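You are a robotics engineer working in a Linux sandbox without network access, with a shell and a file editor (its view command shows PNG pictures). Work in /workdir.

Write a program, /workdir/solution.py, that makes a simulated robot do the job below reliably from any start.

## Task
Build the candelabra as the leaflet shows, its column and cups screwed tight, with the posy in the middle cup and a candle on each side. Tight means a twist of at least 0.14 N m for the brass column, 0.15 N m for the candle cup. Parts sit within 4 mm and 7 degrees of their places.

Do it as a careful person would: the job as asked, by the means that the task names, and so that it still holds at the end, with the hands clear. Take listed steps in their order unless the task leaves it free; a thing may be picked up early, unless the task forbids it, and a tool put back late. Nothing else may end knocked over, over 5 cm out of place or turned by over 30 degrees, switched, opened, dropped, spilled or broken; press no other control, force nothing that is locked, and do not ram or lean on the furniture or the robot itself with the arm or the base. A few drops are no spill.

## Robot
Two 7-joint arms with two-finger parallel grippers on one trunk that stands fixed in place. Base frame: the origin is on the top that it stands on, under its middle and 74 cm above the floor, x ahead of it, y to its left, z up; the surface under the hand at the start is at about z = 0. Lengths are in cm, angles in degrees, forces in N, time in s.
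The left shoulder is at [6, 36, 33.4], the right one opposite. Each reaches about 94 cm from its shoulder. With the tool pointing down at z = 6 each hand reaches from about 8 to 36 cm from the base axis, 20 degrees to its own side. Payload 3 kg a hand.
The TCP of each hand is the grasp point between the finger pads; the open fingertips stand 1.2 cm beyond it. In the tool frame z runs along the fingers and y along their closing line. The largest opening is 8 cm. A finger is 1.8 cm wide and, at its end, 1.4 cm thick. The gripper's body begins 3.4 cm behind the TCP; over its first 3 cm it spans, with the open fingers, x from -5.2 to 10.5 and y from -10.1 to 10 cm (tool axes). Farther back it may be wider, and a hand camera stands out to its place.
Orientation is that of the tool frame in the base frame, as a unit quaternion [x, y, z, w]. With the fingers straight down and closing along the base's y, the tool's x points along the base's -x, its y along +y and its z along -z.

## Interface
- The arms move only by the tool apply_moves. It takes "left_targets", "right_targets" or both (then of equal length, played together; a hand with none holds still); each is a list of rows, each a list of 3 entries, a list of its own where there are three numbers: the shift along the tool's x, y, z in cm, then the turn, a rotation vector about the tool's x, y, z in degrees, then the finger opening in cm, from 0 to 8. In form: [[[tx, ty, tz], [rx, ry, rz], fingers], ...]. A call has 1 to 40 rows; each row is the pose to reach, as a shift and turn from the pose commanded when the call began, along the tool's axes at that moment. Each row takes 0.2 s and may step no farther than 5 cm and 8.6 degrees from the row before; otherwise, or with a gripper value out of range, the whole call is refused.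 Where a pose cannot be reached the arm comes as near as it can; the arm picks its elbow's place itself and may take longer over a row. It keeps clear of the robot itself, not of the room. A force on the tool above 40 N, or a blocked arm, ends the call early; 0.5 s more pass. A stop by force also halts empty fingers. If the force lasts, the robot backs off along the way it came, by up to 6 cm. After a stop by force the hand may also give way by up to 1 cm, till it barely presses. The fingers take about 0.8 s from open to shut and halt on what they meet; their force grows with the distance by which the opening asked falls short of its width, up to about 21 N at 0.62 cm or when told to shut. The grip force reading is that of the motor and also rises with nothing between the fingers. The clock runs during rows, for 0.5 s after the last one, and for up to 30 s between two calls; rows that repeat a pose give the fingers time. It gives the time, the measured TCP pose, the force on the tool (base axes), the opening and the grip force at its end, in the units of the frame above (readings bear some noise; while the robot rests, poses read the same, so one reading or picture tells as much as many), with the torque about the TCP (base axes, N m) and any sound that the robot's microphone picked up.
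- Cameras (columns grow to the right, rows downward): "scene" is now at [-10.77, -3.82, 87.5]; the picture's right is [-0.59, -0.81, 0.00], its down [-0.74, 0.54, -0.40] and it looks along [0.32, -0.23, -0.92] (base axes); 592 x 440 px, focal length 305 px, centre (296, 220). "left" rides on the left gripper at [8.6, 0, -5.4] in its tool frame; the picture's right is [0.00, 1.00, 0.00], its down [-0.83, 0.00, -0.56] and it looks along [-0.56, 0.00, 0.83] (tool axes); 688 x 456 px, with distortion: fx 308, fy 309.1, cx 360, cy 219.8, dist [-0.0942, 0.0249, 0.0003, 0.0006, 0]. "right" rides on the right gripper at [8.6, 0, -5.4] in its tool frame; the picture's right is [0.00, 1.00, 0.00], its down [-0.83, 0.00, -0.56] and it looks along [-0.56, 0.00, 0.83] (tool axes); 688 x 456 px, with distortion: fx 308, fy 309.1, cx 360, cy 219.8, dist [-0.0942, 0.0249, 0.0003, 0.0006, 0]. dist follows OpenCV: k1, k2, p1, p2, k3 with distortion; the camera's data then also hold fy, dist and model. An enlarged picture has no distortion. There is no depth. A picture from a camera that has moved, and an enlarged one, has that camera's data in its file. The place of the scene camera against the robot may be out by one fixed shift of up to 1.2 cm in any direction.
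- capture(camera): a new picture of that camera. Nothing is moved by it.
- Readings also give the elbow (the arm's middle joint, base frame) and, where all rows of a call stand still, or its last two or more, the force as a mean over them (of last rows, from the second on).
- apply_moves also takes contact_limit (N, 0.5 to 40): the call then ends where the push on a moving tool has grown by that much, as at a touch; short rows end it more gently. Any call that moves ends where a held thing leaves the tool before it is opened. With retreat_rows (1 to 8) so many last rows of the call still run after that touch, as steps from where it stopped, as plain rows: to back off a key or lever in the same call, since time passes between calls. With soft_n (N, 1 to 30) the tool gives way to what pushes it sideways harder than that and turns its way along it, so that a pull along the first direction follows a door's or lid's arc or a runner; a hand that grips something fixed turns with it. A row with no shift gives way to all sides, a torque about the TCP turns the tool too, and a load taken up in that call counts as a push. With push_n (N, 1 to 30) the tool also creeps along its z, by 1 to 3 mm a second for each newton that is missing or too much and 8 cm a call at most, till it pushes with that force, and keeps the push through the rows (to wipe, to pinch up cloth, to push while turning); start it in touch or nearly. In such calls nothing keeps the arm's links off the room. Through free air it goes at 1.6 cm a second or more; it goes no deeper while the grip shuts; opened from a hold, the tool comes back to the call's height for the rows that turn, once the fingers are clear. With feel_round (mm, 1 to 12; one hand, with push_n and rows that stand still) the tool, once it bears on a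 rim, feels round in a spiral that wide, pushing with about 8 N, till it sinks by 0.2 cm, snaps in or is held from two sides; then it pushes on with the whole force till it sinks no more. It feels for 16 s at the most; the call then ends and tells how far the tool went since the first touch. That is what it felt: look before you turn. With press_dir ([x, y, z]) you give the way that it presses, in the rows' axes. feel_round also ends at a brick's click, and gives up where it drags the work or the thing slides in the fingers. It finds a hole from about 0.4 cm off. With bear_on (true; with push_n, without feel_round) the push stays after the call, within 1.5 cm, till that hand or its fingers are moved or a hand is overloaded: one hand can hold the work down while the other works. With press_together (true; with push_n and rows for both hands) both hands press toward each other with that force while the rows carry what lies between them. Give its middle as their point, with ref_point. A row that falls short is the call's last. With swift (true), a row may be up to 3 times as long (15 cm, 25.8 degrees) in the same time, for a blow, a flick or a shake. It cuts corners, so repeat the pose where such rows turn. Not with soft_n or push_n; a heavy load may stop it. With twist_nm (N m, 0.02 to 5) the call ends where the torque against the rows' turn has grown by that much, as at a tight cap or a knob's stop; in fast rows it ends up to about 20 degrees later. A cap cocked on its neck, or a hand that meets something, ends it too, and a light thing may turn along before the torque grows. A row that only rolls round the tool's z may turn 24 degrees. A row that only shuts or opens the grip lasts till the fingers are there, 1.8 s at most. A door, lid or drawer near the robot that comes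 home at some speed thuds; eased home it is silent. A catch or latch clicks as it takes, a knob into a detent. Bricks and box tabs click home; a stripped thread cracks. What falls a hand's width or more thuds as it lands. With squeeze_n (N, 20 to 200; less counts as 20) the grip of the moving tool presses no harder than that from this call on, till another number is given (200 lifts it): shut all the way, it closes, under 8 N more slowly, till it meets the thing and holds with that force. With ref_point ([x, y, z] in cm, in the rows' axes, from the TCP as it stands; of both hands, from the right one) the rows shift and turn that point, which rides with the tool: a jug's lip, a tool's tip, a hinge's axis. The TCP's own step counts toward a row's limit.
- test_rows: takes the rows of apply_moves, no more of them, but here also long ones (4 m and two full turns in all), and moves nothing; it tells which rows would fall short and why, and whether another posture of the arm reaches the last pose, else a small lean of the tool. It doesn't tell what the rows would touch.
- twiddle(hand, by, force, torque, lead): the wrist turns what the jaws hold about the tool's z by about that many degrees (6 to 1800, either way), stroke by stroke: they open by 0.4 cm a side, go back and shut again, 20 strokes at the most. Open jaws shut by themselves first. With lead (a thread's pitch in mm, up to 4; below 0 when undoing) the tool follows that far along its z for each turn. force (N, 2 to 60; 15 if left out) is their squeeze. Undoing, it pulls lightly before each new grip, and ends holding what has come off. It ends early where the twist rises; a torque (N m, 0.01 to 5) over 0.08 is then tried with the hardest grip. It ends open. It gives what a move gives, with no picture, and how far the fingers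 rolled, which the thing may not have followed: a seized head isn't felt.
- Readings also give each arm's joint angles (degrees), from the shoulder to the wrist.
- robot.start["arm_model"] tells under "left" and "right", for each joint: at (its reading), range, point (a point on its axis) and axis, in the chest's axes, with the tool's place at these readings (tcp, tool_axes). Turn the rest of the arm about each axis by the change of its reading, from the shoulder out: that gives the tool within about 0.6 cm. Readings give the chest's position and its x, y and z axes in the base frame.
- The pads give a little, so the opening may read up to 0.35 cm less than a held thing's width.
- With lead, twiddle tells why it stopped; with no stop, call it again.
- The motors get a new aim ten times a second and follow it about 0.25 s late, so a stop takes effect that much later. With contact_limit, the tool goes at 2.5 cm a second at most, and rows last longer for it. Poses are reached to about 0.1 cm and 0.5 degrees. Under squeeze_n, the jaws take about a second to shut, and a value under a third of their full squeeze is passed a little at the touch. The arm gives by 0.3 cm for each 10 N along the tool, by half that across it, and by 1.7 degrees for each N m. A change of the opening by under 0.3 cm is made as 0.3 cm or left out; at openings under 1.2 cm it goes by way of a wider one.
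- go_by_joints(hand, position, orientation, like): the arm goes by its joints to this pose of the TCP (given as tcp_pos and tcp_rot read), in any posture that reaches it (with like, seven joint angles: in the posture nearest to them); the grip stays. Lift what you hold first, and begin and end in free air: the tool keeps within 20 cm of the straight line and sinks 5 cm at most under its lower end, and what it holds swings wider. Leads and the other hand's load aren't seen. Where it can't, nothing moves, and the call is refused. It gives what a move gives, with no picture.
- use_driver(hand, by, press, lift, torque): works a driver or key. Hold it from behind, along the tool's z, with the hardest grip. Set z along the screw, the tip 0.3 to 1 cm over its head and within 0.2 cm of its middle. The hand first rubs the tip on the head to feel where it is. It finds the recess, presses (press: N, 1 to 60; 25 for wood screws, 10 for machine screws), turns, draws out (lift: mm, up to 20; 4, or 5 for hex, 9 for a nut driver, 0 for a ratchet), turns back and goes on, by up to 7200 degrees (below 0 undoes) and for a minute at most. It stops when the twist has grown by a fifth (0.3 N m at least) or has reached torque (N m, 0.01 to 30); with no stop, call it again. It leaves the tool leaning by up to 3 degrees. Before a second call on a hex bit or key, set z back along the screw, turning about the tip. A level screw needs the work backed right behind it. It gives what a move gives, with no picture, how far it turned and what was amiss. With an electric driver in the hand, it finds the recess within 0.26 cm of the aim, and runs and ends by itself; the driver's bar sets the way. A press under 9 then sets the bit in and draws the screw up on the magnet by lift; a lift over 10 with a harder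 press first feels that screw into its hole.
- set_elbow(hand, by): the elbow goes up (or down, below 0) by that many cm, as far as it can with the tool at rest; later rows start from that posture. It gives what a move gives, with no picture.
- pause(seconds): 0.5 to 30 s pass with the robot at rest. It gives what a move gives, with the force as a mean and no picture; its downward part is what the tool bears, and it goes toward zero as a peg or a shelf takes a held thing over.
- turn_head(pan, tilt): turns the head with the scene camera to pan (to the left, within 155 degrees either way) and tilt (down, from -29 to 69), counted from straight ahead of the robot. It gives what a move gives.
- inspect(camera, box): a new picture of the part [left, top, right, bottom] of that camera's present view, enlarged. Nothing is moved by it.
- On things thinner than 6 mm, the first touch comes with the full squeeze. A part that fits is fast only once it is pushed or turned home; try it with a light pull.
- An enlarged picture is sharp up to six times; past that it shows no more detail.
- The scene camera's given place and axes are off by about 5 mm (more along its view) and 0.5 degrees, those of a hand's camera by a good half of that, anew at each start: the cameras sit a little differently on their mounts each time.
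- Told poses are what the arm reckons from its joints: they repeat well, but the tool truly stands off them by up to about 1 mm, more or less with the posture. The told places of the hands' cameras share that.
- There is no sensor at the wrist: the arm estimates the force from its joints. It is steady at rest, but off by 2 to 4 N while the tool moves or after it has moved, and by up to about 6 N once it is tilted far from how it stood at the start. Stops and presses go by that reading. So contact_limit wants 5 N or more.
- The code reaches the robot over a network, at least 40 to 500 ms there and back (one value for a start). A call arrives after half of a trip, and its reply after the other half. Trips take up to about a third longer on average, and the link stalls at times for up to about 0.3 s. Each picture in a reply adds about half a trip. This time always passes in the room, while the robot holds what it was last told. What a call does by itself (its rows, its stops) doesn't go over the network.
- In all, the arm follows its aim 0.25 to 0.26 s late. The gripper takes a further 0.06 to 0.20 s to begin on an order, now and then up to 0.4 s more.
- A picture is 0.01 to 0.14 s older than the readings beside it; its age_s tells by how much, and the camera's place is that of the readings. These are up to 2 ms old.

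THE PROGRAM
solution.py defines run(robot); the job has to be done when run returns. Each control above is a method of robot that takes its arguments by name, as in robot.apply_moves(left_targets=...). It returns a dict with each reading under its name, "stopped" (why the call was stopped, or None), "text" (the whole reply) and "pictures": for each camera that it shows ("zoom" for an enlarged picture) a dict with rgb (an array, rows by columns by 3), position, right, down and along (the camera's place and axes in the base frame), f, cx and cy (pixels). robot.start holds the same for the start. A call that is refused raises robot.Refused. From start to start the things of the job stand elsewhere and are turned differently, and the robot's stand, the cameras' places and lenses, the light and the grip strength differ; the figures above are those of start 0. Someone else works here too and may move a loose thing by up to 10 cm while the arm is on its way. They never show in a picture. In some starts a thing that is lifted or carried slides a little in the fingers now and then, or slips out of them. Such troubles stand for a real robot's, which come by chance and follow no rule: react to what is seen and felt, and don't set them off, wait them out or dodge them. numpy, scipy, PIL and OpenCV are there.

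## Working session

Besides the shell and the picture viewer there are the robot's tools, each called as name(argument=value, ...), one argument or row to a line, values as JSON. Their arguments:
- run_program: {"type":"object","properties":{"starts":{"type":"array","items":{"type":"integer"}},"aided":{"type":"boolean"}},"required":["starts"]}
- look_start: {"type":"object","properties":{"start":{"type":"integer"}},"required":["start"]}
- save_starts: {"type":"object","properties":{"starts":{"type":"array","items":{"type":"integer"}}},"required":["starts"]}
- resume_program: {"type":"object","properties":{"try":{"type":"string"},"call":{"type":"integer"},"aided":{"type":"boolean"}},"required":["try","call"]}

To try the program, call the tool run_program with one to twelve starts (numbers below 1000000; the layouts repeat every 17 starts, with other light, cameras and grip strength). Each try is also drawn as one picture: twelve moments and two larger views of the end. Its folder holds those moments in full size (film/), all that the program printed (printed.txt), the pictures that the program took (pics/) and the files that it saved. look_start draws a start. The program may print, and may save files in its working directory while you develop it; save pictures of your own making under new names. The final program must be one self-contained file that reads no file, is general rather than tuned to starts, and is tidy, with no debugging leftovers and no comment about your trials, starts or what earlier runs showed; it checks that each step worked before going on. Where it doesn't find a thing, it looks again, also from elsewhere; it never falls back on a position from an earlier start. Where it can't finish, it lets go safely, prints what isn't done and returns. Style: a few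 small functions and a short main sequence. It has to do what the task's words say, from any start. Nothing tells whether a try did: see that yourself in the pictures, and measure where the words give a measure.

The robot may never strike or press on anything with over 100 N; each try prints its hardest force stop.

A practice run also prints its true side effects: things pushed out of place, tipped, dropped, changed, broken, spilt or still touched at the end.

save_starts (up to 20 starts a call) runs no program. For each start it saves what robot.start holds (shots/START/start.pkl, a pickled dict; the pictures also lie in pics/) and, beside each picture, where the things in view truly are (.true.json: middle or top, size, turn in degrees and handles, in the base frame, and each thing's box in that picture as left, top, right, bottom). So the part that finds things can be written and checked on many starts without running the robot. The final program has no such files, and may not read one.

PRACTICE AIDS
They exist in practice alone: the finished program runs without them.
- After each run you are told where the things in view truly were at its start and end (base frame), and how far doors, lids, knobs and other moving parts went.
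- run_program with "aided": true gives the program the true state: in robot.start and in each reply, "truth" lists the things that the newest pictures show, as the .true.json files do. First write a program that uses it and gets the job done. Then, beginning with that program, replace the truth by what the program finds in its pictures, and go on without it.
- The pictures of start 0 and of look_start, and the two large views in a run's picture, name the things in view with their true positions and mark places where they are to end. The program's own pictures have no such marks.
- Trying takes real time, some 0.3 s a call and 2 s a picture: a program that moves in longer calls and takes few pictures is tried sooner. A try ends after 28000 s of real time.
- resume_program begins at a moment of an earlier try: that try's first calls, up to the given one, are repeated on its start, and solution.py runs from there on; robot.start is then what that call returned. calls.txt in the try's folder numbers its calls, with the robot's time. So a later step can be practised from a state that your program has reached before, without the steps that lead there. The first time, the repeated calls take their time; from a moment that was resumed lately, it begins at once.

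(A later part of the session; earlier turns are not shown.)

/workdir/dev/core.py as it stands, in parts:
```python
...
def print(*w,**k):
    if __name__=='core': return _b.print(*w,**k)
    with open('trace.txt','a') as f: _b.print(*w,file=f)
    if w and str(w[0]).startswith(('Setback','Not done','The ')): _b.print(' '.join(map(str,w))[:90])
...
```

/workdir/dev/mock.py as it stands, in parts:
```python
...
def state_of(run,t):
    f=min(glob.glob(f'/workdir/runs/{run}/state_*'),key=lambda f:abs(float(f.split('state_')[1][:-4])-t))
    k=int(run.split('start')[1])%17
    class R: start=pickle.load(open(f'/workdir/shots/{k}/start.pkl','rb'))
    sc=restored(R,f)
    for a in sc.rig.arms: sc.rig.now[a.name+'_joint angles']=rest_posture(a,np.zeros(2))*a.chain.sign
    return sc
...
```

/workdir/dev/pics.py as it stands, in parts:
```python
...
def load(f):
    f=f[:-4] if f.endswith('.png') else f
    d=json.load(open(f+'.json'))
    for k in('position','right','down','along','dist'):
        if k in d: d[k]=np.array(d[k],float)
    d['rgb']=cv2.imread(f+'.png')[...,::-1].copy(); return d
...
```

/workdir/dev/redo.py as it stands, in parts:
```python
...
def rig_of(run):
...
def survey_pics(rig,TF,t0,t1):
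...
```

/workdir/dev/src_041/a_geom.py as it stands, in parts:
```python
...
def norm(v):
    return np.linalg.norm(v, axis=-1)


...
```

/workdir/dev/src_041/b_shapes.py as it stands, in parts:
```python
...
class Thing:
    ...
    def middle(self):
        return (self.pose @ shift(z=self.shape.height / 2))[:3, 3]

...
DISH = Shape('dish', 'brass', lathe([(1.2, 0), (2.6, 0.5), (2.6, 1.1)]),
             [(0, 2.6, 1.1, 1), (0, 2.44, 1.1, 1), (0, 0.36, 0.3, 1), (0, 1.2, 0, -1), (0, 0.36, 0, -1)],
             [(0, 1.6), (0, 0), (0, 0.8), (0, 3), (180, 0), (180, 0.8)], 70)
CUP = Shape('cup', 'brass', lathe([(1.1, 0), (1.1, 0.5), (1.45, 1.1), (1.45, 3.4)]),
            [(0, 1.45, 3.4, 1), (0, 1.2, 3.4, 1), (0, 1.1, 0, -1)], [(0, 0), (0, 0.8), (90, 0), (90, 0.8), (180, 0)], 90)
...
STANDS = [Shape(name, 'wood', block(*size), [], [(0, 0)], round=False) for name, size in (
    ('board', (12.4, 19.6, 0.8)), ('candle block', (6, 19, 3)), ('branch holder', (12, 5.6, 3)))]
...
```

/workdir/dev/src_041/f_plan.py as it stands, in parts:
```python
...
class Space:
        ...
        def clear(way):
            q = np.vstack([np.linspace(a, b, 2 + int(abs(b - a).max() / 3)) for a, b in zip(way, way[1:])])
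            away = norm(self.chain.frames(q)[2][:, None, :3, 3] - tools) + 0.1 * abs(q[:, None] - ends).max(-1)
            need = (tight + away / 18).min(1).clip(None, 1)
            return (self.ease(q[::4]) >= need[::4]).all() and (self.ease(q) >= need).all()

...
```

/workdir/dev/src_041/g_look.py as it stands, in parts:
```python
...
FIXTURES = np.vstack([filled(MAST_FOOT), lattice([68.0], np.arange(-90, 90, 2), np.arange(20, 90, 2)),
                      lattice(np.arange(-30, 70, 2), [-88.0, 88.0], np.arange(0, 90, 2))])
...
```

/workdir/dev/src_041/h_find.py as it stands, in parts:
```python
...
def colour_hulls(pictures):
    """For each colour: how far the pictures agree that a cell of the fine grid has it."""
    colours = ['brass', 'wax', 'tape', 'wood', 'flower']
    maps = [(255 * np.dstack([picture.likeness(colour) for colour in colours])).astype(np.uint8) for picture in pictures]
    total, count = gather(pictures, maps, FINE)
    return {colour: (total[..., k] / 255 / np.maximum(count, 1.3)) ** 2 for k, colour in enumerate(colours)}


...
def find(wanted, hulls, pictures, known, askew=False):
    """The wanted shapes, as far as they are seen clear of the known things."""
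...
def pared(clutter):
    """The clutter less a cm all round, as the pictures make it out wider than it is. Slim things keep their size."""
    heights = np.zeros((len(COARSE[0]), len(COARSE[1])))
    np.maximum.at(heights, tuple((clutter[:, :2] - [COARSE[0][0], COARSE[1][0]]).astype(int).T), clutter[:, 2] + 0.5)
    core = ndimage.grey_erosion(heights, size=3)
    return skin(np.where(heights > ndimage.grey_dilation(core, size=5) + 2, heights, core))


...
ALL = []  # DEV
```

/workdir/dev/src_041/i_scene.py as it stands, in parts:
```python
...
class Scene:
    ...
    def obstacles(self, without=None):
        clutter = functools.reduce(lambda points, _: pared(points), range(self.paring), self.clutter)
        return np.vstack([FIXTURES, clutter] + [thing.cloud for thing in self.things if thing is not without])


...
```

View /tmp/m.png

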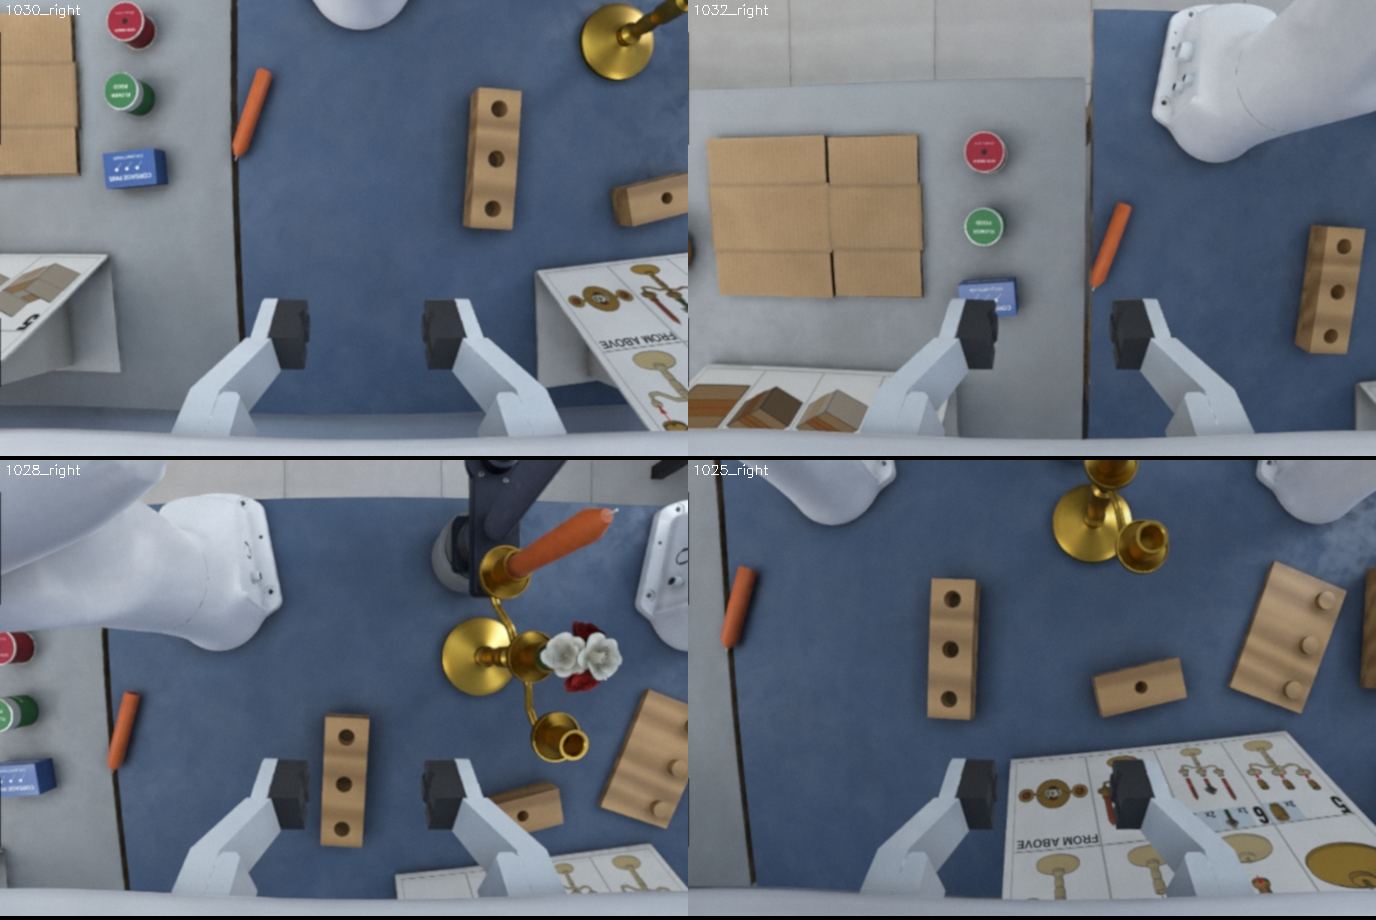

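```bash
cd /workdir; cat > /tmp/l.py <<'E'
from mock import *
sc=state_of('041_start118',1605)
for p in range(3):
    sc.paring=p
    c=sc.obstacles()[len(FIXTURES):]
    c=functools.reduce(lambda points, _: pared(points), range(p), sc.clutter)
    print('paring',p)
    for x in range(14,42):
        print(x,' '.join('%2d'%(c[(c[:,0]==x)&(c[:,1]==y),2].max(initial=-.5)+.5) if ((c[:,0]==x)&(c[:,1]==y)).any() else ' .' for y in range(-70,-40)))
    if p==0: print('  ',' '.join('%2d'%-y for y in range(-70,-40)))
E
./py /tmp/l.py; cat dev/why.py; cat src/f_plan.py
```

```text
paring 0
14 28 28 28 28 28 28 28 28 28 28 28 28 28 13 13  8  1  .  .  .  .  .  .  .  .  .  .  .  .  .
15 28 28 28 28 28 28 28 28 28 28 28 28 28 14 14  8  1  .  .  .  .  .  .  .  .  .  .  .  .  .
16 28 28 28 28 28 28 28 28 28 28 28 28 28 15 15  8  .  .  .  .  .  .  .  .  .  .  .  .  .  .
17 28 28 28 28 28 28 28 28 28 28 28 28 28 16 15  8  1  .  .  .  .  .  .  .  .  .  .  .  .  .
18 28 28 28 28 28 28 28 28 28 28 28 28 28 16 15  8  1  .  .  .  .  .  .  .  .  .  .  .  .  .
19 28 28 28 28 28 28 28 28 28 28 28 28 28 17 15  8  1  .  .  .  .  .  .  .  .  .  .  .  .  .
20 28 28 28 28 28 28 28 28 28 28 28 28 28 18 16  9  2  .  .  .  .  .  .  .  .  .  .  .  .  .
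21 28 28 28 28 28 28 28 28 28 28 28 28 28 19 16  9  2  .  .  .  .  .  .  .  .  .  .  .  .  .
22 28 28 28 28 28 28 28 28 28 28 28 28 28 19 16 16  2  .  .  .  .  .  .  .  .  .  .  .  .  .
23 28 28 28 28 28 27 27 26 28 28 28 28 28 20 16  9  2  .  .  .  .  .  .  .  .  .  .  .  .  .
24 28 28 28 28 23 23 23 22 28 28 28 28 28 21 17  8  2  .  .  .  .  .  .  .  .  .  .  .  .  .
25 28 28 28 28 19 19 19 20 28 28 28 28 28 23 28 28 28  .  .  .  .  .  .  .  .  .  .  .  .  .
26 28 28 28 28 28 28 28 28 28 28 28 28 28 22 28 28 28 28 22  .  .  .  .  .  .  .  .  .  .  .
27 28 28 28 28 28 28 28 28 28 28 28 28 28 22 28 28 28 28 28 19  .  .  .  .  .  .  .  .  .  .
28 28 28 28 28 28 28 28 28 28 28 28 28 28 22 28 28 28 28 28 19 19 14  .  .  .  .  .  .  .  .
29 28 28 28 28 28 28 28 28 28 28 28 28 28 22 27 28 28 28 28 19 19 16  .  .  .  .  .  .  .  .
30 28 28 28 28 28 28 28 28 28 28 28 28 28 22 15 25 28 28 28 19 19 19  .  .  .  .  .  .  .  .
31 28 28 28 28 28 28 28 28 28 28 28 28 28 22 16 24 28 28 28 19 19 19 19  .  .  .  .  .  .  .
32 28 28 28 28 28 28 28 28 28 28 28 28 28 23 16 22 28 28 28 19 19 19 19  .  .  .  .  .  .  .
33 28 28 28 28 28 28 28 28 28 28 28 28 28 28 28 28 28 28 28 19 19 19 19  .  .  .  .  .  .  .
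34 28 28 28 28 28 28 28 28 28 28 28 28 28 28 28 28 28 28 28 19 19 19 19 19  .  .  .  .  .  .
35 28 28 28 28 28 28 28 28 28 28 28 28 28 28 28 28 28 28 28 19 19 19 19 19  .  .  .  .  .  .
36 28 28 28 28 28 28 28 28 28 28 28 28 28 28 28 28 28 28 28 19 19 19 19 19  .  .  .  .  .  .
37 28 28 28 28 28 28 28 28 28 28 28 28 28 28 28 28 28 28 28 19 19 19 19 19  .  .  .  .  .  .
38 28 28 28 28 28 28 28 28 28 28 28 28 28 28 28 28 28 28 28 19 19 19 19 19  .  .  .  .  .  .
39 28 28 28 28 28 28 28 28 28 28 28 28 28 28 28 28 28 28 28 19 19 19 19 19  .  .  .  .  .  .
40 28 28 28 28 28 28 28 28 28 28 28 28 28 28 28 28 28 28 28  9 15 15 17 19  .  .  .  .  .  .
41 28 28 28 28 28 28 28 28 28 28 28 28 28 28 28 28 28 28 28  8 14 15 16  .  .  .  .  .  .  .
   70 69 68 67 66 65 64 63 62 61 60 59 58 57 56 55 54 53 52 51 50 49 48 47 46 45 44 43 42 41
paring 1
14 28 28 28 28 28 28 28 28 28 28 28 28 13 13  8  .  .  .  .  .  .  .  .  .  .  .  .  .  .  .
15 28 28 28 28 28 28 28 28 28 28 28 28 13 13  8  .  .  .  .  .  .  .  .  .  .  .  .  .  .  .
16 28 28 28 28 28 28 28 28 28 28 28 28 14 14  8  .  .  .  .  .  .  .  .  .  .  .  .  .  .  .
17 28 28 28 28 28 28 28 28 28 28 28 28 15 15  8  .  .  .  .  .  .  .  .  .  .  .  .  .  .  .
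18 28 28 28 28 28 28 28 28 28 28 28 28 16 15  8  1  .  .  .  .  .  .  .  .  .  .  .  .  .  .
19 28 28 28 28 28 28 28 28 28 28 28 28 16 15  8  1  .  .  .  .  .  .  .  .  .  .  .  .  .  .
20 28 28 28 28 28 28 28 28 28 28 28 28 17 15  8  1  .  .  .  .  .  .  .  .  .  .  .  .  .  .
21 28 28 28 28 28 28 28 28 28 28 28 28 18 16  9  2  .  .  .  .  .  .  .  .  .  .  .  .  .  .
22 28 28 28 28 27 27 26 26 26 28 28 28 19 16  9  2  .  .  .  .  .  .  .  .  .  .  .  .  .  .
23 28 28 28 23 23 23 22 22 22 28 28 28 19 16  8  2  .  .  .  .  .  .  .  .  .  .  .  .  .  .
24 28 28 28 19 19 19 19 19 20 28 28 28 20 16  8  2  .  .  .  .  .  .  .  .  .  .  .  .  .  .
25 28 28 28 19 19 19 19 19 20 28 28 28 21 17  8  2  .  .  .  .  .  .  .  .  .  .  .  .  .  .
26 28 28 28 19 19 19 19 19 20 28 28 28 22 22 22 28  .  .  .  .  .  .  .  .  .  .  .  .  .  .
27 28 28 28 28 28 28 28 28 28 28 28 28 22 22 22 28 28 22  .  .  .  .  .  .  .  .  .  .  .  .
28 28 28 28 28 28 28 28 28 28 28 28 28 22 22 22 27 28 28 19  .  .  .  .  .  .  .  .  .  .  .
29 28 28 28 28 28 28 28 28 28 28 28 28 22 15 15 15 25 28 19 19 14  .  .  .  .  .  .  .  .  .
30 28 28 28 28 28 28 28 28 28 28 28 28 22 15 15 15 24 28 19 19 16  .  .  .  .  .  .  .  .  .
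31 28 28 28 28 28 28 28 28 28 28 28 28 22 15 15 15 22 28 19 19 19  .  .  .  .  .  .  .  .  .
32 28 28 28 28 28 28 28 28 28 28 28 28 22 16 16 16 22 28 19 19 19 19  .  .  .  .  .  .  .  .
33 28 28 28 28 28 28 28 28 28 28 28 28 23 16 16 16 22 28 19 19 19 19  .  .  .  .  .  .  .  .
34 28 28 28 28 28 28 28 28 28 28 28 28 28 28 28 28 28 28 19 19 19 19  .  .  .  .  .  .  .  .
35 28 28 28 28 28 28 28 28 28 28 28 28 28 28 28 28 28 28 19 19 19 19 19  .  .  .  .  .  .  .
36 28 28 28 28 28 28 28 28 28 28 28 28 28 28 28 28 28 28 19 19 19 19 19  .  .  .  .  .  .  .
37 28 28 28 28 28 28 28 28 28 28 28 28 28 28 28 28 28 28 19 19 19 19 19  .  .  .  .  .  .  .
38 28 28 28 28 28 28 28 28 28 28 28 28 28 28 28 28 28 28 19 19 19 19 19  .  .  .  .  .  .  .
39 28 28 28 28 28 28 28 28 28 28 28 28 28 28 28 28 28 28  9  9  9 15 15  .  .  .  .  .  .  .
40 28 28 28 28 28 28 28 28 28 28 28 28 28 28 28 28 28 28  8  8  8 14  .  .  .  .  .  .  .  .
41 28 28 28 28 28 28 28 28 28 28 28 28 28 28 28 28 28 28  .  .  . 14  .  .  .  .  .  .  .  .
paring 2
14 28 28 28 28 28 28 28 28 28 28 28 12 12  8  .  .  .  .  .  .  .  .  .  .  .  .  .  .  .  .
15 28 28 28 28 28 28 28 28 28 28 28 13 13  8  .  .  .  .  .  .  .  .  .  .  .  .  .  .  .  .
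16 28 28 28 28 28 28 28 28 28 28 28 13 13  8  .  .  .  .  .  .  .  .  .  .  .  .  .  .  .  .
17 28 28 28 28 28 28 28 28 28 28 28 14 14  8  .  .  .  .  .  .  .  .  .  .  .  .  .  .  .  .
18 28 28 28 28 28 28 28 28 28 28 28 15 15  8  .  .  .  .  .  .  .  .  .  .  .  .  .  .  .  .
19 28 28 28 28 28 28 28 28 28 28 28 16 15  8  1  .  .  .  .  .  .  .  .  .  .  .  .  .  .  .
20 28 28 28 28 28 28 28 28 28 28 28 16 15  8  1  .  .  .  .  .  .  .  .  .  .  .  .  .  .  .
21 28 28 28 27 27 26 26 26 26 26 28 17 15  8  1  .  .  .  .  .  .  .  .  .  .  .  .  .  .  .
22 28 28 23 23 23 22 22 22 22 22 28 18 16  8  2  .  .  .  .  .  .  .  .  .  .  .  .  .  .  .
23 28 28 19 19 19 19 19 19 19 20 28 19 16  8  2  .  .  .  .  .  .  .  .  .  .  .  .  .  .  .
24 28 28 19 19 19 19 19 19 19 20 28 19 16  8  2  .  .  .  .  .  .  .  .  .  .  .  .  .  .  .
25 28 28 19 19 19 19 19 19 19 20 28 20 16  8  2  .  .  .  .  .  .  .  .  .  .  .  .  .  .  .
26 28 28 19 19 19 19 19 19 19 20 28 21 17  8  2 28  .  .  .  .  .  .  .  .  .  .  .  .  .  .
27 28 28 19 19 19 19 19 19 19 20 28 22 22 22 22 28 28 22  .  .  .  .  .  .  .  .  .  .  .  .
28 28 28 28 28 28 28 28 28 28 28 28 22 15 15 15 27 28 28  .  .  .  .  .  .  .  .  .  .  .  .
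29 28 28 28 28 28 28 28 28 28 28 28 22 15 15 15 15 25 28  .  .  .  .  .  .  .  .  .  .  .  .
30 28 28 28 28 28 28 28 28 28 28 28 22 15 15 15 15 24 28 19 14  .  .  .  .  .  .  .  .  .  .
31 28 28 28 28 28 28 28 28 28 28 28 22 15 15 15 15 22 28 19 16  .  .  .  .  .  .  .  .  .  .
32 28 28 28 28 28 28 28 28 28 28 28 22 15 15 15 15 22 28 19 19  .  .  .  .  .  .  .  .  .  .
33 28 28 28 28 28 28 28 28 28 28 28 22 16 16 16 16 16 19 19 19 19  .  .  .  .  .  .  .  .  .
34 28 28 28 28 28 28 28 28 28 28 28 23 16 16 16 16 16 19 19 19 19  .  .  .  .  .  .  .  .  .
35 28 28 28 28 28 28 28 28 28 28 28 28 28 28 28 28 28 19 19 19 19  .  .  .  .  .  .  .  .  .
36 28 28 28 28 28 28 28 28 28 28 28 28 28 28 28 28 28 19 19 19 19 19  .  .  .  .  .  .  .  .
37 28 28 28 28 28 28 28 28 28 28 28 28 28 28 28 28 28 19 19 19 19 19  .  .  .  .  .  .  .  .
38 28 28 28 28 28 28 28 28 28 28 28 28 28 28 28 28 28  9  9  9  9  9  .  .  .  .  .  .  .  .
39 28 28 28 28 28 28 28 28 28 28 28 28 28 28 28 28 28  8  8  8  8  .  .  .  .  .  .  .  .  .
40 28 28 28 28 28 28 28 28 28 28 28 28 28 28 28 28 28  .  .  .  . 14  .  .  .  .  .  .  .  .
41 28 28 28 28 28 28 28 28 28 28 28 28 28 28 28 28 28  .  .  .  . 14  .  .  .  .  .  .  .  .
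from mock import *
def why(sc,th,top=3,table=None,spins=None):
    shape=th.shape; obs=sc.obstacles()
    lab=np.concatenate([['fixture']*len(FIXTURES),['clutter']*len(sc.clutter)]+[[t.shape.name]*len(t.cloud) for t in sc.things])
    for arm in sc.rig.arms:
        out=[]
        for g in table or GRIPS[shape]:
            tools=(spun(th) if spins is None else th.pose@turn('z',spins))@g.pose
            sp=Space(arm,obs,g.width+SPARE,other=rest_posture(arm.other,th.middle))
            path=np.stack(round_grips(tools,rise_of(th)),1)
            m=carry(path,sp.balls[:,:3]); r=sp.balls[:,3]
            room=sp.room(m,r); body=gap_to(np.vstack([sp.robot,sp.base]),m,r)
            e=np.minimum(room/sp.need,body/sp.berth)
            idx,q=arm.chain.solve(tools,8.0)
            le=sp.link_ease(q) if len(q) else []
            for i in range(len(tools)):
                s,b=np.unravel_index(np.argmin(e[i]),e[i].shape)
                if body[i,s,b]/sp.berth<room[i,s,b]/sp.need[b]:
                    B=np.vstack([sp.robot,sp.base]); j=np.argmin(norm(B[:,:3]-m[i,s,b])-B[:,3]); what='robot%s'%B[j].round(0)
                else:
                    d,j=sp.tree.query(m[i,s,b]); what='table' if m[i,s,b,2]<d else lab[j]+str(obs[j].round(1))
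                l=max([le[k] for k in np.flatnonzero(idx==i)],default=-9)
                out.append((min(e[i].min(),l),e[i].min(),l,gname(g),i,s,b,round(float(min(room[i,s,b],body[i,s,b])),2),what,tools[i,:3,2].round(2)))
        out.sort(key=lambda o:-o[0])
        for o in out[:top]: print('  ',arm.name,'hand %.2f link %.2f'%o[1:3],*o[3:])


# ---------------------------------------------------------------- planning

MAST = np.array([(1.3 - 0.19 * z, 0, z, 2.0) for z in range(9, 80, 2)] + [(-12, 0, 88, 11)])
PEDESTAL = np.array([(0, 0, 2.3, 5.2), (0, 0, 5.8, 3.6)])
MAST_FOOT = lathe([(5.2, 0), (5.2, 3.5), (4.4, 3.6), (4.4, 5.5), (2.8, 5.6), (2.8, 8.7)]) + [
    block(18.6, 4.5, 2)[0] + (-1.8, 0, 8.7)]
LEVERS = np.array([1, 1, 0.8, 0.8, 0.5, 0.5, 0.3])  # how much each joint moves the hand
HOP = np.array([45, 35, 45, 45, 50, 50, 85])  # how far each joint is sent at a time


def base_balls(arm):
    """Balls that fill the arm's base, with the berth that the robot keeps from it."""
    return np.array([(0, 0, 3, 9.6), (0, 0, 7, 10.2), (0, 0, 11.4, 10.2), (-9.5, -2.3, 6, 7.3), (-9.5, 2.3, 6, 7.3),
                     (0, 0, 18, 7.4), (0, 0, 25.3, 7.0)]) + np.r_[arm.chain.shoulder[:2], 0, 0]


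def arm_balls(arm, q):
    """Balls that fill the arm and its hand in the posture q."""
    hand = hand_balls(arm.gap)
    return np.vstack([np.column_stack([arm.chain.balls(q), Chain.RADII + 1]), base_balls(arm),
                      np.column_stack([carry(arm.chain.frames(q)[2], hand[:, :3]), hand[:, 3]])])


def rest_posture(arm, spot=np.zeros(2)):
    """A high posture that leaves room for work at the spot. Close by, the arm stands tall and edge on."""
    away = spot[:2] - arm.chain.shoulder[:2]
    if norm(away) > 29:
        return np.array([arm.side * 90, -38, 0, 135, 0, 92, -45.0])
    return np.array([arm.side * min((arm.side * bearing(away) + 10) % 180 - 10, 155), 0, 0, 35, 0, 140, -45.0])


def gap_to(balls, middles, radii):
    """The gap between each of the balls (middles, radii) and the nearest of the given ones, up to 8."""
    gaps = np.full(middles.shape[:-1], 8.0)
    if middles.size:
        points = middles.reshape(-1, 3)
        outside = norm(balls[:, :3] - balls[:, :3].clip(points.min(0), points.max(0))) - balls[:, 3]
        square = (middles ** 2).sum(-1)
        for ball in balls[outside < 8 + radii.max()]:
            apart = np.sqrt(abs(square - middles @ (2 * ball[:3]) + ball[:3] @ ball[:3]))
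            gaps = np.minimum(gaps, apart - ball[3] - radii)
    return gaps


def least(costs, groups, count):
    """The indices of the so many least costs in each group."""
    order = np.lexsort([costs, groups])
    return order[np.arange(len(order)) - np.searchsorted(groups[order], groups[order]) < count]


@dataclass(eq=False)
class Plan:
    cost: float
    option: int
    poses: np.ndarray
    joints: np.ndarray
    opening: float
    steadying: tuple = None  # the cup that the other hand is to hold, and that hand's plan


class Space:
    """What one arm has to keep clear of. Ease is clearance in units of the least that each piece needs.

    Without an opening, the hand is taken as it is now, with its load.
    """

    def __init__(self, arm, obstacles, opening=None, margin=0.0, other=None, load=None):
        self.arm, self.chain, load = arm, arm.chain, arm.load if opening is None else load
        self.tree = cKDTree(obstacles, balanced_tree=False, compact_nodes=True)
        self.opening = arm.gap if opening is None else min(opening, 8.0)
        self.balls = hand_balls(self.opening)
        self.need = np.interp(-self.balls[:, 2], [1, 3, 6, 15], [0.12, 0.3, 0.45, 1.0]) + margin
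        if load:
            points = thinned(load.cloud, 1.2)
            self.balls = np.vstack([self.balls, np.insert(points, 3, 0, axis=1)])
            self.need = np.r_[self.need, np.full(len(points), 0.5 + margin)]
        self.robot = np.vstack([MAST, PEDESTAL, arm_balls(arm.other, arm.other.joints if other is None else other)])
        self.base, self.margin, self.berth = base_balls(arm), margin, np.interp(margin, [0, 1.5], [1.2, 2.2])
        self.level = load.pose[:3, 2] if load and load.shape is FOOT else None  # the foot is carried level

    def room(self, middles, radii):
        nearest = self.tree.query(middles, eps=0.02, distance_upper_bound=12)[0]
        return np.minimum(nearest, middles[..., 2]) - radii

    def hand_ease(self, poses):
        middles, radii = carry(poses, self.balls[:, :3]), self.balls[:, 3]
        body = gap_to(np.vstack([self.robot, self.base]), middles, radii) / self.berth
        upright = np.inf if self.level is None else (poses[..., 2, :3] @ self.level - 0.7) / 0.08
        return np.minimum(np.minimum(self.room(middles, radii) / self.need, body).min(-1), upright)

    def link_ease(self, q):
        middles, radii, hand = self.chain.balls(q), Chain.RADII, self.balls[PALM]
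        outer = np.concatenate([middles[..., Chain.FOREARM, :], carry(self.chain.frames(q)[2], hand[:, :3])], axis=-2)
        sizes = np.r_[radii[Chain.FOREARM], hand[:, 3]]
        folded = norm(outer[..., None, :] - middles[..., None, Chain.SHOULDER, :]) - sizes[:, None] - radii[Chain.SHOULDER]
        body = [folded.min((-2, -1)), gap_to(self.robot, middles, radii).min(-1),
                gap_to(self.base, middles[..., Chain.FOREARM, :], radii[Chain.FOREARM]).min(-1)]
        room = self.room(middles[..., Chain.BEYOND, :], radii[Chain.BEYOND]).min(-1)
        return np.minimum(np.min(body, axis=0) / self.berth, room / (1.3 + self.margin))

    def ease(self, q):
        return np.minimum(self.hand_ease(self.chain.frames(q)[2]), self.link_ease(q))

    def strain(self, q):
        """How awkward postures are: near their limits, stretched, with the wrist turned over or the elbow low."""
        near = (np.array([1, 1, 1, 1, 1, 1, 0.7]) * 6 / (self.chain.slack(q) + 2)).sum(1)
        elbow = self.chain.balls(q)[:, Chain.ELBOW, 2].mean(1)
        return near + 2 * ramp(-q[:, 3], -55, -30) + 2 * ramp(-q[:, 5], -5, 20) + 2 * ramp(-elbow, -58, -20)

    def plans(self, options, costs=0.0, groups=None):
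        """For each group of options the best that can be done. An option is a row of tool poses joined by straight
        moves, the tightest one first. Gives {group: Plan}."""
        groups = np.zeros(len(options), int) if groups is None else groups
        ease = self.hand_ease(options[:, 0])
        ease[ease >= 1] = self.hand_ease(options[ease >= 1]).min(1)
        costs = costs + 2.5 / np.clip(ease, 0.5, 8)
        clear = np.flatnonzero(ease >= 1)
        index, q = self.chain.solve(options[clear, 0], 8.0)
        if not len(q):
            return {}
        index = clear[index]
        cost = costs[index] + self.strain(q) + 0.001 * abs(q - self.arm.joints).sum(1)
        cost += 3.0 / np.clip(self.link_ease(q), 0.05, 5)
        best = least(cost, index, 4)
        best = best[least(cost[best], groups[index[best]], max(16, 200 // (groups.max() + 1)))]
        index, cost, path, good = index[best], cost[best], [q[best]], np.ones(len(best), bool)
        for step in range(1, options.shape[1]):
            q, miss = self.chain.follow(path[-1], options[index, step])
            good &= (miss < 0.1) & (abs(q - path[-1]).max(1) < 60)
            path.append(q)
        cost, path = cost + np.max([self.strain(q) for q in path], axis=0), np.stack(path, 1)
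        good &= self.link_ease(path).min(1) >= 1
        return {groups[index[k]]: Plan(cost[k], index[k], options[index[k]], path[k], self.opening)
                for k in np.argsort(-cost) if good[k]}

    def moved(self, q, by):
        """The postures that have the tool shifted by each of the given steps from where it is in the posture q."""
        tool, q = self.chain.frames(q)[2], np.tile(q, (len(by), 1))
        for share in (0.35, 0.7, 1):
            q = self.chain.follow(q, shift(*share * by.T) @ tool)[0]
        return q

    def exits(self, q):
        """Rows of postures that lead from q into the open: upward, back along the fingers, or on a trail found before."""
        rows = [self.moved(q, np.outer([7, 15, 25], UP))]
        for back in self.moved(q, np.outer([-5, -11], self.chain.frames(q)[2][:3, 2])):
            rows.append([back, *self.moved(back, np.outer([7, 15, 23], UP))])
        return rows + [trail[1:] for trail in self.arm.trails if abs(trail[0] - q).max() < 15][-2:]

    def route(self, start, goal, patience=700):
        """Postures from start to goal between which the joints can go straight, or None.

        Ways are grown from both ends till they meet. Near an end, as little room as there is at that end will do.
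        """
        ends = np.array([start, goal])
        tight, tools = self.ease(ends) - 0.1 / (0.25 + self.margin), self.chain.frames(ends)[2][:, :3, 3]

        def clear(way):
            q = np.vstack([np.linspace(a, b, 2 + int(abs(b - a).max() / 3)) for a, b in zip(way, way[1:])])
            away = norm(self.chain.frames(q)[2][:, None, :3, 3] - tools) + 0.1 * abs(q[:, None] - ends).max(-1)
            need = (tight + away / 18).min(1).clip(None, 1)
            return (self.ease(q[::4]) >= need[::4]).all() and (self.ease(q) >= need).all()

        def sprouts(q):
            for row in self.exits(q):
                yield from itertools.takewhile(lambda way: clear(way[-2:]), ([q, *row[:k + 1]] for k in range(len(row))))

        def nearest(ways, q):
            return ways[np.argmin(norm((np.array([way[-1] for way in ways]) - q) * LEVERS))]

        def shortened(way):
            jump = next(k for k in range(len(way) - 1, 0, -1) if k == 1 or clear([way[0], way[k]]))
            return way[:1] + (shortened(way[jump:]) if jump < len(way) - 1 else way[-1:])

        if self.ease(ends)[1] < 0.13:
            return None
        trees = [[[q], *sprouts(q)] for q in ends]
        for out, back in sorted(itertools.product(*trees), key=lambda pair: len(pair[0] + pair[1])):
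            if clear([out[-1], back[-1]]):
                return shortened(out + back[::-1])
        for attempt in range(patience):
            own, far = trees[attempt % 2], trees[1 - attempt % 2]
            a, b = (ways[RANDOM.integers(len(ways))][-1] for ways in trees)
            aim = a + RANDOM.random() * (b - a) + RANDOM.normal(0, 12 + attempt / 20, 7)
            way = nearest(own, aim)
            step = way[-1] + (aim - way[-1]) * min(1, RANDOM.uniform(8, 40) / norm((aim - way[-1]) * LEVERS))
            if self.chain.slack(step).min() > 3 and clear([way[-1], step]):
                own.append(way + [step])
                if clear([step, nearest(far, step)[-1]]):
                    trail = shortened(own[-1] + nearest(far, step)[::-1])
                    self.arm.trails += [trail, trail[::-1]]
                    return trail[::1 - 2 * (attempt % 2)]


def hop(arm, q):
    """Go by the joints to a posture near by; tells whether the tool got there."""
    try:
        stop = arm.swing(q)
    except Refusal as why:
        trace('refused', arm.name, arm.joints.round(), q.round(), arm.other.joints.round(), why)
        stop = arm.through(arm.chain.frames(np.linspace(arm.joints, q, 40))[2][1:], contact_limit=20)
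    if stop and 'force' in stop:
        raise Failed(f'the {arm.name} arm met something on its way')
    if stop or abs(arm.joints - q).max() > 12:  # DEV
        trace('astray', arm.name, (arm.joints - q).round(), stop)  # DEV
    return not stop and arm.is_at(arm.chain.frames(q)[2], 1.5)


def keep_to(space, start, goal):
    """Go straight by the joints; tells whether that worked. The robot may hold the elbow otherwise, if there is room."""
    arm, planned = space.arm, min(space.ease(np.linspace(start, goal, 40)).min(), 1)
    for hops in range(1 + int((abs(goal - arm.joints) / HOP).max()), 0, -1):
        if space.ease(np.linspace(arm.joints, goal, 40)).min() < planned - 0.35 - 0.1 / (0.25 + space.margin):
            return False
        if not hop(arm, arm.joints + (goal - arm.joints) / hops):
            return False
    return True


def go(arm, goal, obstacles):
    """Bring the arm to the posture along a clear route with the widest berth; plan anew where it strays."""
    for _ in range(5):
        for space in (Space(arm, obstacles, margin=margin) for margin in (1.5, 0.7, 0.1)):
            route = space.route(arm.joints, goal)
            if route:
                break
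        if route and all(keep_to(space, *leg) for leg in zip(route, route[1:])):
            return
        trace('replan', arm.name, bool(route))
        if arm.is_at(arm.chain.frames(goal)[2], 0.5):
            return
        if not route:
            break
    raise Failed(f'no clear way for the {arm.name} arm')
```

```bash
cd /workdir; cat > /tmp/l.py <<'E'
import glob,json,numpy as np
from PIL import Image
runs=sorted(glob.glob('/workdir/runs/041_start*'))+sorted(glob.glob('/workdir/runs/040_start*'))
seen={}
for r in runs:
    k=int(r.split('start')[1])%17
    if k in seen: continue
    F=sorted(glob.glob(r+'/pics/*.json'),key=lambda f:int(f.split('/')[-1].split('_')[0]))
    out=[]
    for side in(1,-1):
        for f in F:
            if 'true' in f: continue
            j=json.load(open(f))
            if 'position' in j and np.linalg.norm(np.array(j['position'])-[18,60*side,50])<2: out.append(f[:-4]+'png'); break
    seen[k]=out
print({k:len(v) for k,v in seen.items()})
W,H=258,171
ims=[Image.open(f).convert('RGB').resize((W,H)) for k in sorted(seen) for f in seen[k]]
M=Image.new('RGB',(6*W,H*-(-len(ims)//6)))
for i,im in enumerate(ims): M.paste(im,(i%6*W,i//6*H))
M.save('/tmp/m.png')
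E
./py /tmp/l.py
```

```text
{9: 2, 10: 2, 11: 2, 12: 2, 13: 2, 14: 2, 15: 2, 16: 2, 0: 2, 1: 2, 2: 2, 3: 2, 4: 2, 5: 2, 7: 2, 8: 2}
```

View /tmp/m.png

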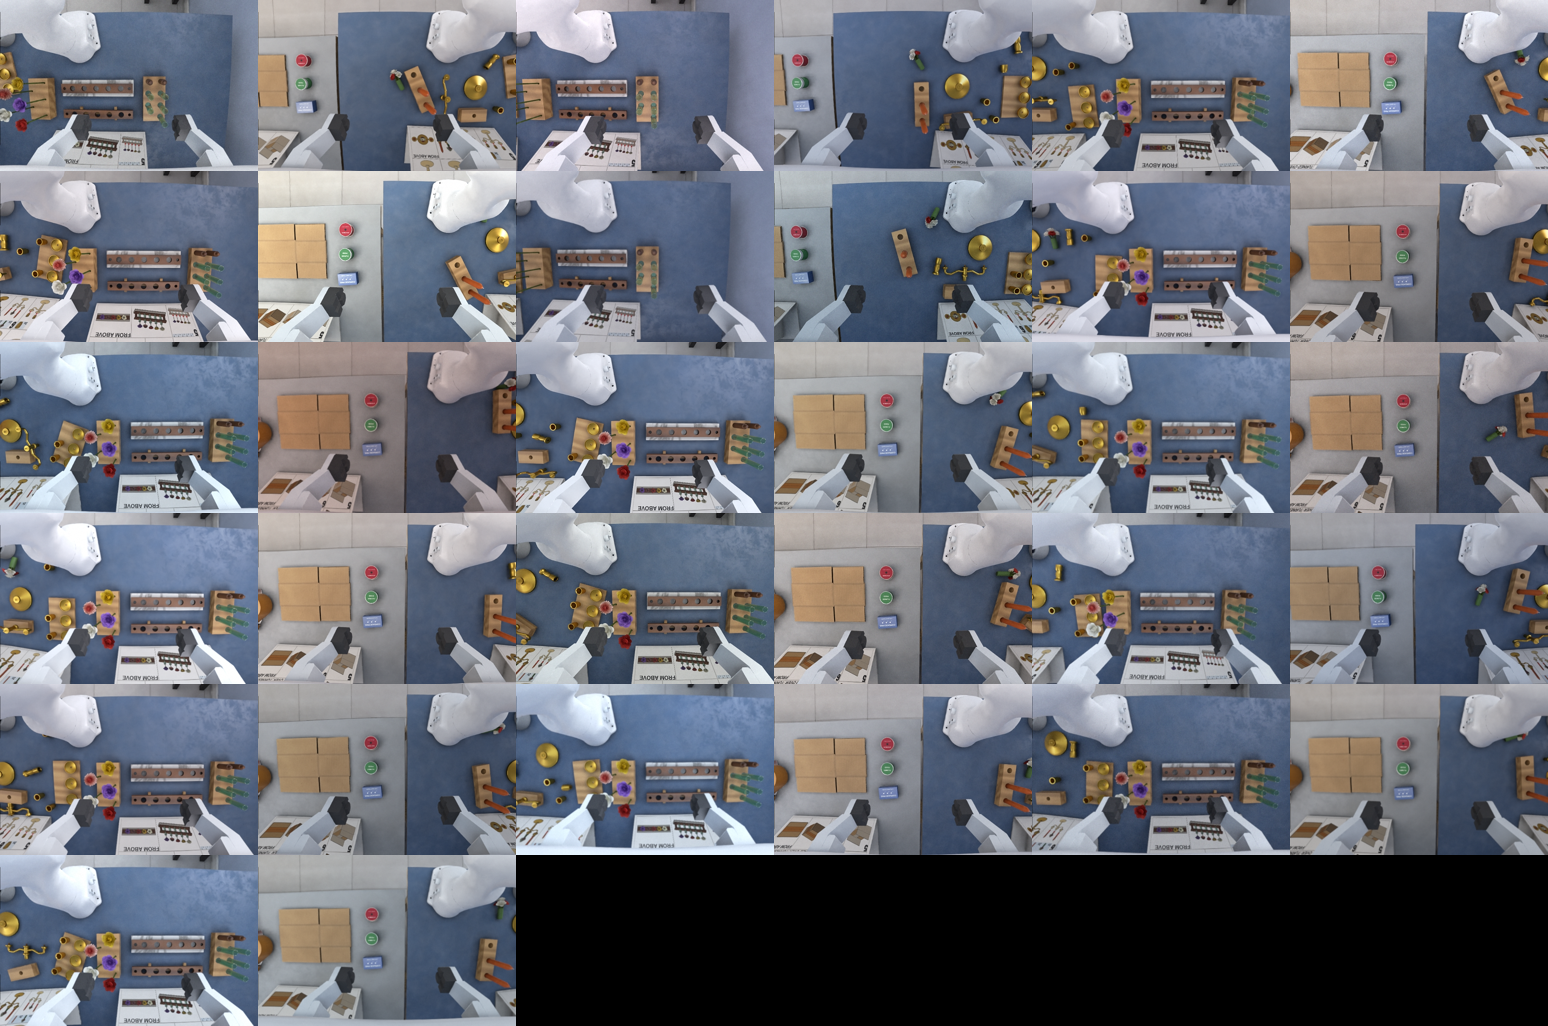

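```bash
cd /workdir; cat > /tmp/r3.py <<'E'
from redo import *
import os,time
core.trace=lambda *w:print(*w) if w[0] in('survey','slant','there') else None
rig,TF=rig_of('041_start111')
P=survey_pics(rig,TF,690,760); print(len(P))
pickle.dump(None,open('/tmp/x.pkl','wb'))
core.overview=lambda rig,h:P
print(open('/workdir/runs/041_start111/printed.txt').read())
h=colour_hulls(P)
st=find(STANDS,h,P,[]); print([(t.shape.name,t.middle.round(1),t.shape.height) for t in st])
cups=find([CUP]*3,h,P,st); print([(t.middle.round(1),t.tilt) for t in cups])
for askew in(False,True):
    ALL.clear(); t0=time.time()
    d=find([DISH]*3,{k:v.copy() for k,v in h.items()},P,st+cups,askew); print(askew,[(t.middle.round(1),round(t.tilt),round(t.merit,2)) for t in d],time.time()-t0)
    print('   all',[(t.middle.round(1).tolist(),round(t.tilt),round(t.merit,2)) for t in ALL])
E
(./py /tmp/r3.py > /tmp/o3.txt 2>&1 &) ; cat src/b_shapes.py | head -120; grep -n "def picture" -A28 src/*.py | cut -d- -f3- | head -60
```

```text
# ---------------------------------------------------------------- the parts' shapes (z up from the underside)

def circle(radius, z, n=40):
    a = np.arange(n) * 2 * np.pi / n
    return np.column_stack([radius * np.cos(a), radius * np.sin(a), np.full(n, z)])


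def lathe(profile, x=0.0):
    """Convex pieces of a turned body, from (radius, z) pairs."""
    return [np.vstack([circle(*a), circle(*b)]) + (x, 0, 0) for a, b in zip(profile, profile[1:]) if a[1] != b[1]]


def tube(path, radius):
    """Convex pieces of a bent rod, from (x, z) pairs."""
    ends = np.insert(np.array(path, float), 1, 0, axis=1)
    return [carry(pointing(a, b - a), lathe([(radius, -0.08), (radius, norm(b - a) + 0.08)])[0])
            for a, b in zip(ends, ends[1:])]


def block(length, width, height):
    """The one convex piece of a block."""
    corners = np.array([(-1, -1), (1, -1), (1, 1), (-1, 1)]) * [length / 2, width / 2]
    loop = np.vstack([np.linspace(a, b, 48, endpoint=False) for a, b in zip(corners, np.roll(corners, -1, 0))])
    return [np.vstack([np.insert(loop, 2, z, axis=1) for z in (0, height)])]


def thinned(points, cell):
    return points[np.unique(np.round(points / cell), axis=0, return_index=True)[1]]


def filled(pieces):
    """Points that fill convex pieces, those on the surface first."""
    loops = [a + (b - a) * t for piece in pieces for a, b in [np.split(piece, 2)]
             for t in np.linspace(0, 1, 2 + int(norm(b[0] - a[0]) / 0.4))]
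    inner = [loop.mean(0) + (loop - loop.mean(0)) * t for loop in loops
             for t in np.arange(0, 1, 0.4 / norm(loop - loop.mean(0)).max())]
    return thinned(np.vstack(loops + inner), 0.35)


@dataclass(eq=False)
class Shape:
    name: str
    colour: str
    pieces: list  # convex point sets
    rings: list  # sharp circular edges: (x, radius, z, the way that their face looks along z)
    rests: list  # how it may be found: (tilt, height of what it rests on)
    lying: float = None  # its tilt when it is laid down
    round: bool = True
    blooms: list = ()  # pieces that only take up room

    def __post_init__(self):
        self.body, self.cloud = filled(self.pieces), filled([*self.pieces, *self.blooms])
        self.height = self.cloud[:, 2].max()

    def rested(self, tilt, level=0.0):
        """Its pose at rest, with its middle over the origin."""
        pose = turn('x', tilt) @ shift(z=-self.height / 2)
        return shift(z=level - carry(pose, self.cloud)[:, 2].min()) @ pose


@dataclass(eq=False)
class Thing:
    shape: Shape
    pose: np.ndarray
    close: bool = False  # whether it was seen from close by

    @property
    def cloud(self):
        return carry(self.pose, self.shape.cloud)

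    @property
    def middle(self):
        return (self.pose @ shift(z=self.shape.height / 2))[:3, 3]

    @property
    def tilt(self):
        return angle(self.pose[:3, 2], UP)

    @property
    def pieces(self):
        return [carry(self.pose, piece) for piece in [*self.shape.pieces, *self.shape.blooms]]


ARM_X, SEAT_Z, PEG, BOSS_Z, CUP_FLOOR = 8.8, 6.1, 2.1, 2.6, 1.0
BEND = [(0.8, 4.1), (3.1, 4.45), (6.25, 2.9), (8.1, 3.1), (8.7, 3.7), (ARM_X, 5.1)]
SEAT = [(0.55, 5.1), (1.2, 5.87), (1.2, SEAT_Z), (0.3, SEAT_Z), (0.3, 6.93), (0.2, 7.05)]
HUB = [(0.6, 0), (0.8, 0.2), (0.8, PEG), (1.25, PEG), (1.25, 2.6), (0.9, 2.9), (0.9, 5.5)] + SEAT[1:]
STUDS = (0.0, -ARM_X, ARM_X)

BOSS = Shape('boss', 'brass', lathe([(1.5, 2.0), (1.5, BOSS_Z), (0.4, BOSS_Z), (0.4, 3.3), (0.3, 3.4)]),
             [(0, 1.5, BOSS_Z, 1), (0, 0.3, 3.4, 1)], [])
FOOT = Shape('foot', 'brass', lathe([(5.6, 0), (5.6, 0.72), (5.52, 0.82), (1.5, 2.0)]) + BOSS.pieces,
             [(0, 5.56, 0.8, 1)] + BOSS.rings, [(0, 0)])
COLUMN = Shape('column', 'brass', lathe([(1.5, 0), (1.5, 0.5), (1.05, 1.0), (0.95, 1.4), (1.2, 2.8), (0.95, 4.2),
                                         (1.3, 4.8), (1.3, 7.0)]),
               [(0, 1.3, 7.0, 1), (0, 0.95, 7.0, 1), (0, 1.5, 0, -1)], [(92, 0), (0, 0), (180, 0), (92, 0.8)], 92)
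BRANCH = Shape('branch', 'brass', lathe(HUB) + lathe(SEAT, -ARM_X) + lathe(SEAT, ARM_X) + tube(BEND, 0.42)
               + tube([(-x, z) for x, z in BEND], 0.42),
               [(x, r, z, 1) for x in STUDS for r, z in ((1.2, SEAT_Z), (0.2, 7.05))],
               [(0, 0), (0, 0.9), (92, 0)], 92, round=False)
DISH = Shape('dish', 'brass', lathe([(1.2, 0), (2.6, 0.5), (2.6, 1.1)]),
             [(0, 2.6, 1.1, 1), (0, 2.44, 1.1, 1), (0, 0.36, 0.3, 1), (0, 1.2, 0, -1), (0, 0.36, 0, -1)],
             [(0, 1.6), (0, 0), (0, 0.8), (0, 3), (180, 0), (180, 0.8)], 70)
CUP = Shape('cup', 'brass', lathe([(1.1, 0), (1.1, 0.5), (1.45, 1.1), (1.45, 3.4)]),
            [(0, 1.45, 3.4, 1), (0, 1.2, 3.4, 1), (0, 1.1, 0, -1)], [(0, 0), (0, 0.8), (90, 0), (90, 0.8), (180, 0)], 90)
CANDLE = Shape('candle', 'wax', lathe([(0.9, 0), (1.05, 0.2), (1.05, 11.2), (0.3, 12.6)]), [],
               [(0, 0.8), (0, 0), (90, 0), (90, 0.8)], 90)
BLOOMS = Shape('blooms', 'flower', lathe([(1.0, 5.0), (1.4, 6.0), (2.3, 6.3), (2.45, 7.6), (1.0, 9.4)]), [], [])
POSY = Shape('posy', 'flower', lathe([(0.85, 0), (1.05, 0.25), (1.05, 5.0)]), [], [(78, 0), (0, 0), (0, 0.8)], 78,
             blooms=BLOOMS.pieces)
SCONCE = Shape('cup', 'brass', CUP.pieces + [piece - (0, 0, 0.25) for piece in DISH.pieces], CUP.rings[:2], [])
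SEAT_TOP = Shape('seat', 'brass', lathe(SEAT), [(0, 1.2, SEAT_Z, 1), (0, 0.2, 7.05, 1)], [])
STUD = Shape('stud', 'brass', lathe([(0.3, 0.3), (0.3, 0.83), (0.2, 0.95)]), [(0, 0.2, 0.95, 1)], [])  # over a dish
STANDS = [Shape(name, 'wood', block(*size), [], [(0, 0)], round=False) for name, size in (
    ('board', (12.4, 19.6, 0.8)), ('candle block', (6, 19, 3)), ('branch holder', (12, 5.6, 3)))]
KIT = [FOOT, BRANCH, DISH, DISH, DISH, COLUMN, CUP, CUP, CUP, CANDLE, CANDLE, POSY]
src/e_move.py:120:    def picture(self, points=None):
        """A picture of the hand camera, enlarged round the points if there are any. Its steady data correct the aim."""
        if points is None:
            data = self.rig.call('capture', camera=self.name)['pictures'][self.name]
        else:
            box = frame_for(Picture(self.lens, self.pose @ self.mount), points)
            data = self.rig.call('inspect', camera=self.name, box=box)['pictures']['zoom']
        camera = shift(*data['position'])
        camera[:3, :3] = Rotation.from_matrix(np.column_stack([data['right'], data['down'], data['along']])).as_matrix()
        self.told_mounts.append(between(MOUNT, inv(self.measured) @ camera))
        self.aim = camera @ inv(MOUNT @ nudge(np.median(self.told_mounts, axis=0)))
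        return self.view(data, self.aim)

    def calibrate(self):
        """Find the camera's true mount and its colour cast from the open, grey fingers."""
        pads = [carry(self.pose, piece) for piece in finger_pieces(self.gap)[::2]]
        pictures = [self.picture()] + [self.picture(np.vstack([pad + 0.5, pad - 0.5])) for pad in pads]
        for picture in pictures:
            picture.covered[:] = 0
        self.mount = true_mount(pictures, self.gap)
        trace(self.name, 'mount', between(MOUNT, self.mount).round(2))
        grey = np.vstack([np.linspace((0.9, s * 5.25, -0.8), (0.9, s * 5.9, -3), 20) for s in (-1, 1)])
        self.cast = [np.median(lookup(tint, pictures[0].project(grey))) for tint in (pictures[0].red, pictures[0].yellow)]


def frame_for(view, points):
    """The box, of the picture's own proportions, that holds the points with a margin."""
    u = view.project(np.asarray(points, float)).clip(0, view.size)
    share = np.clip((1.12 * np.ptp(u, axis=0) / view.size).max(), 1 / 6, 1)
```

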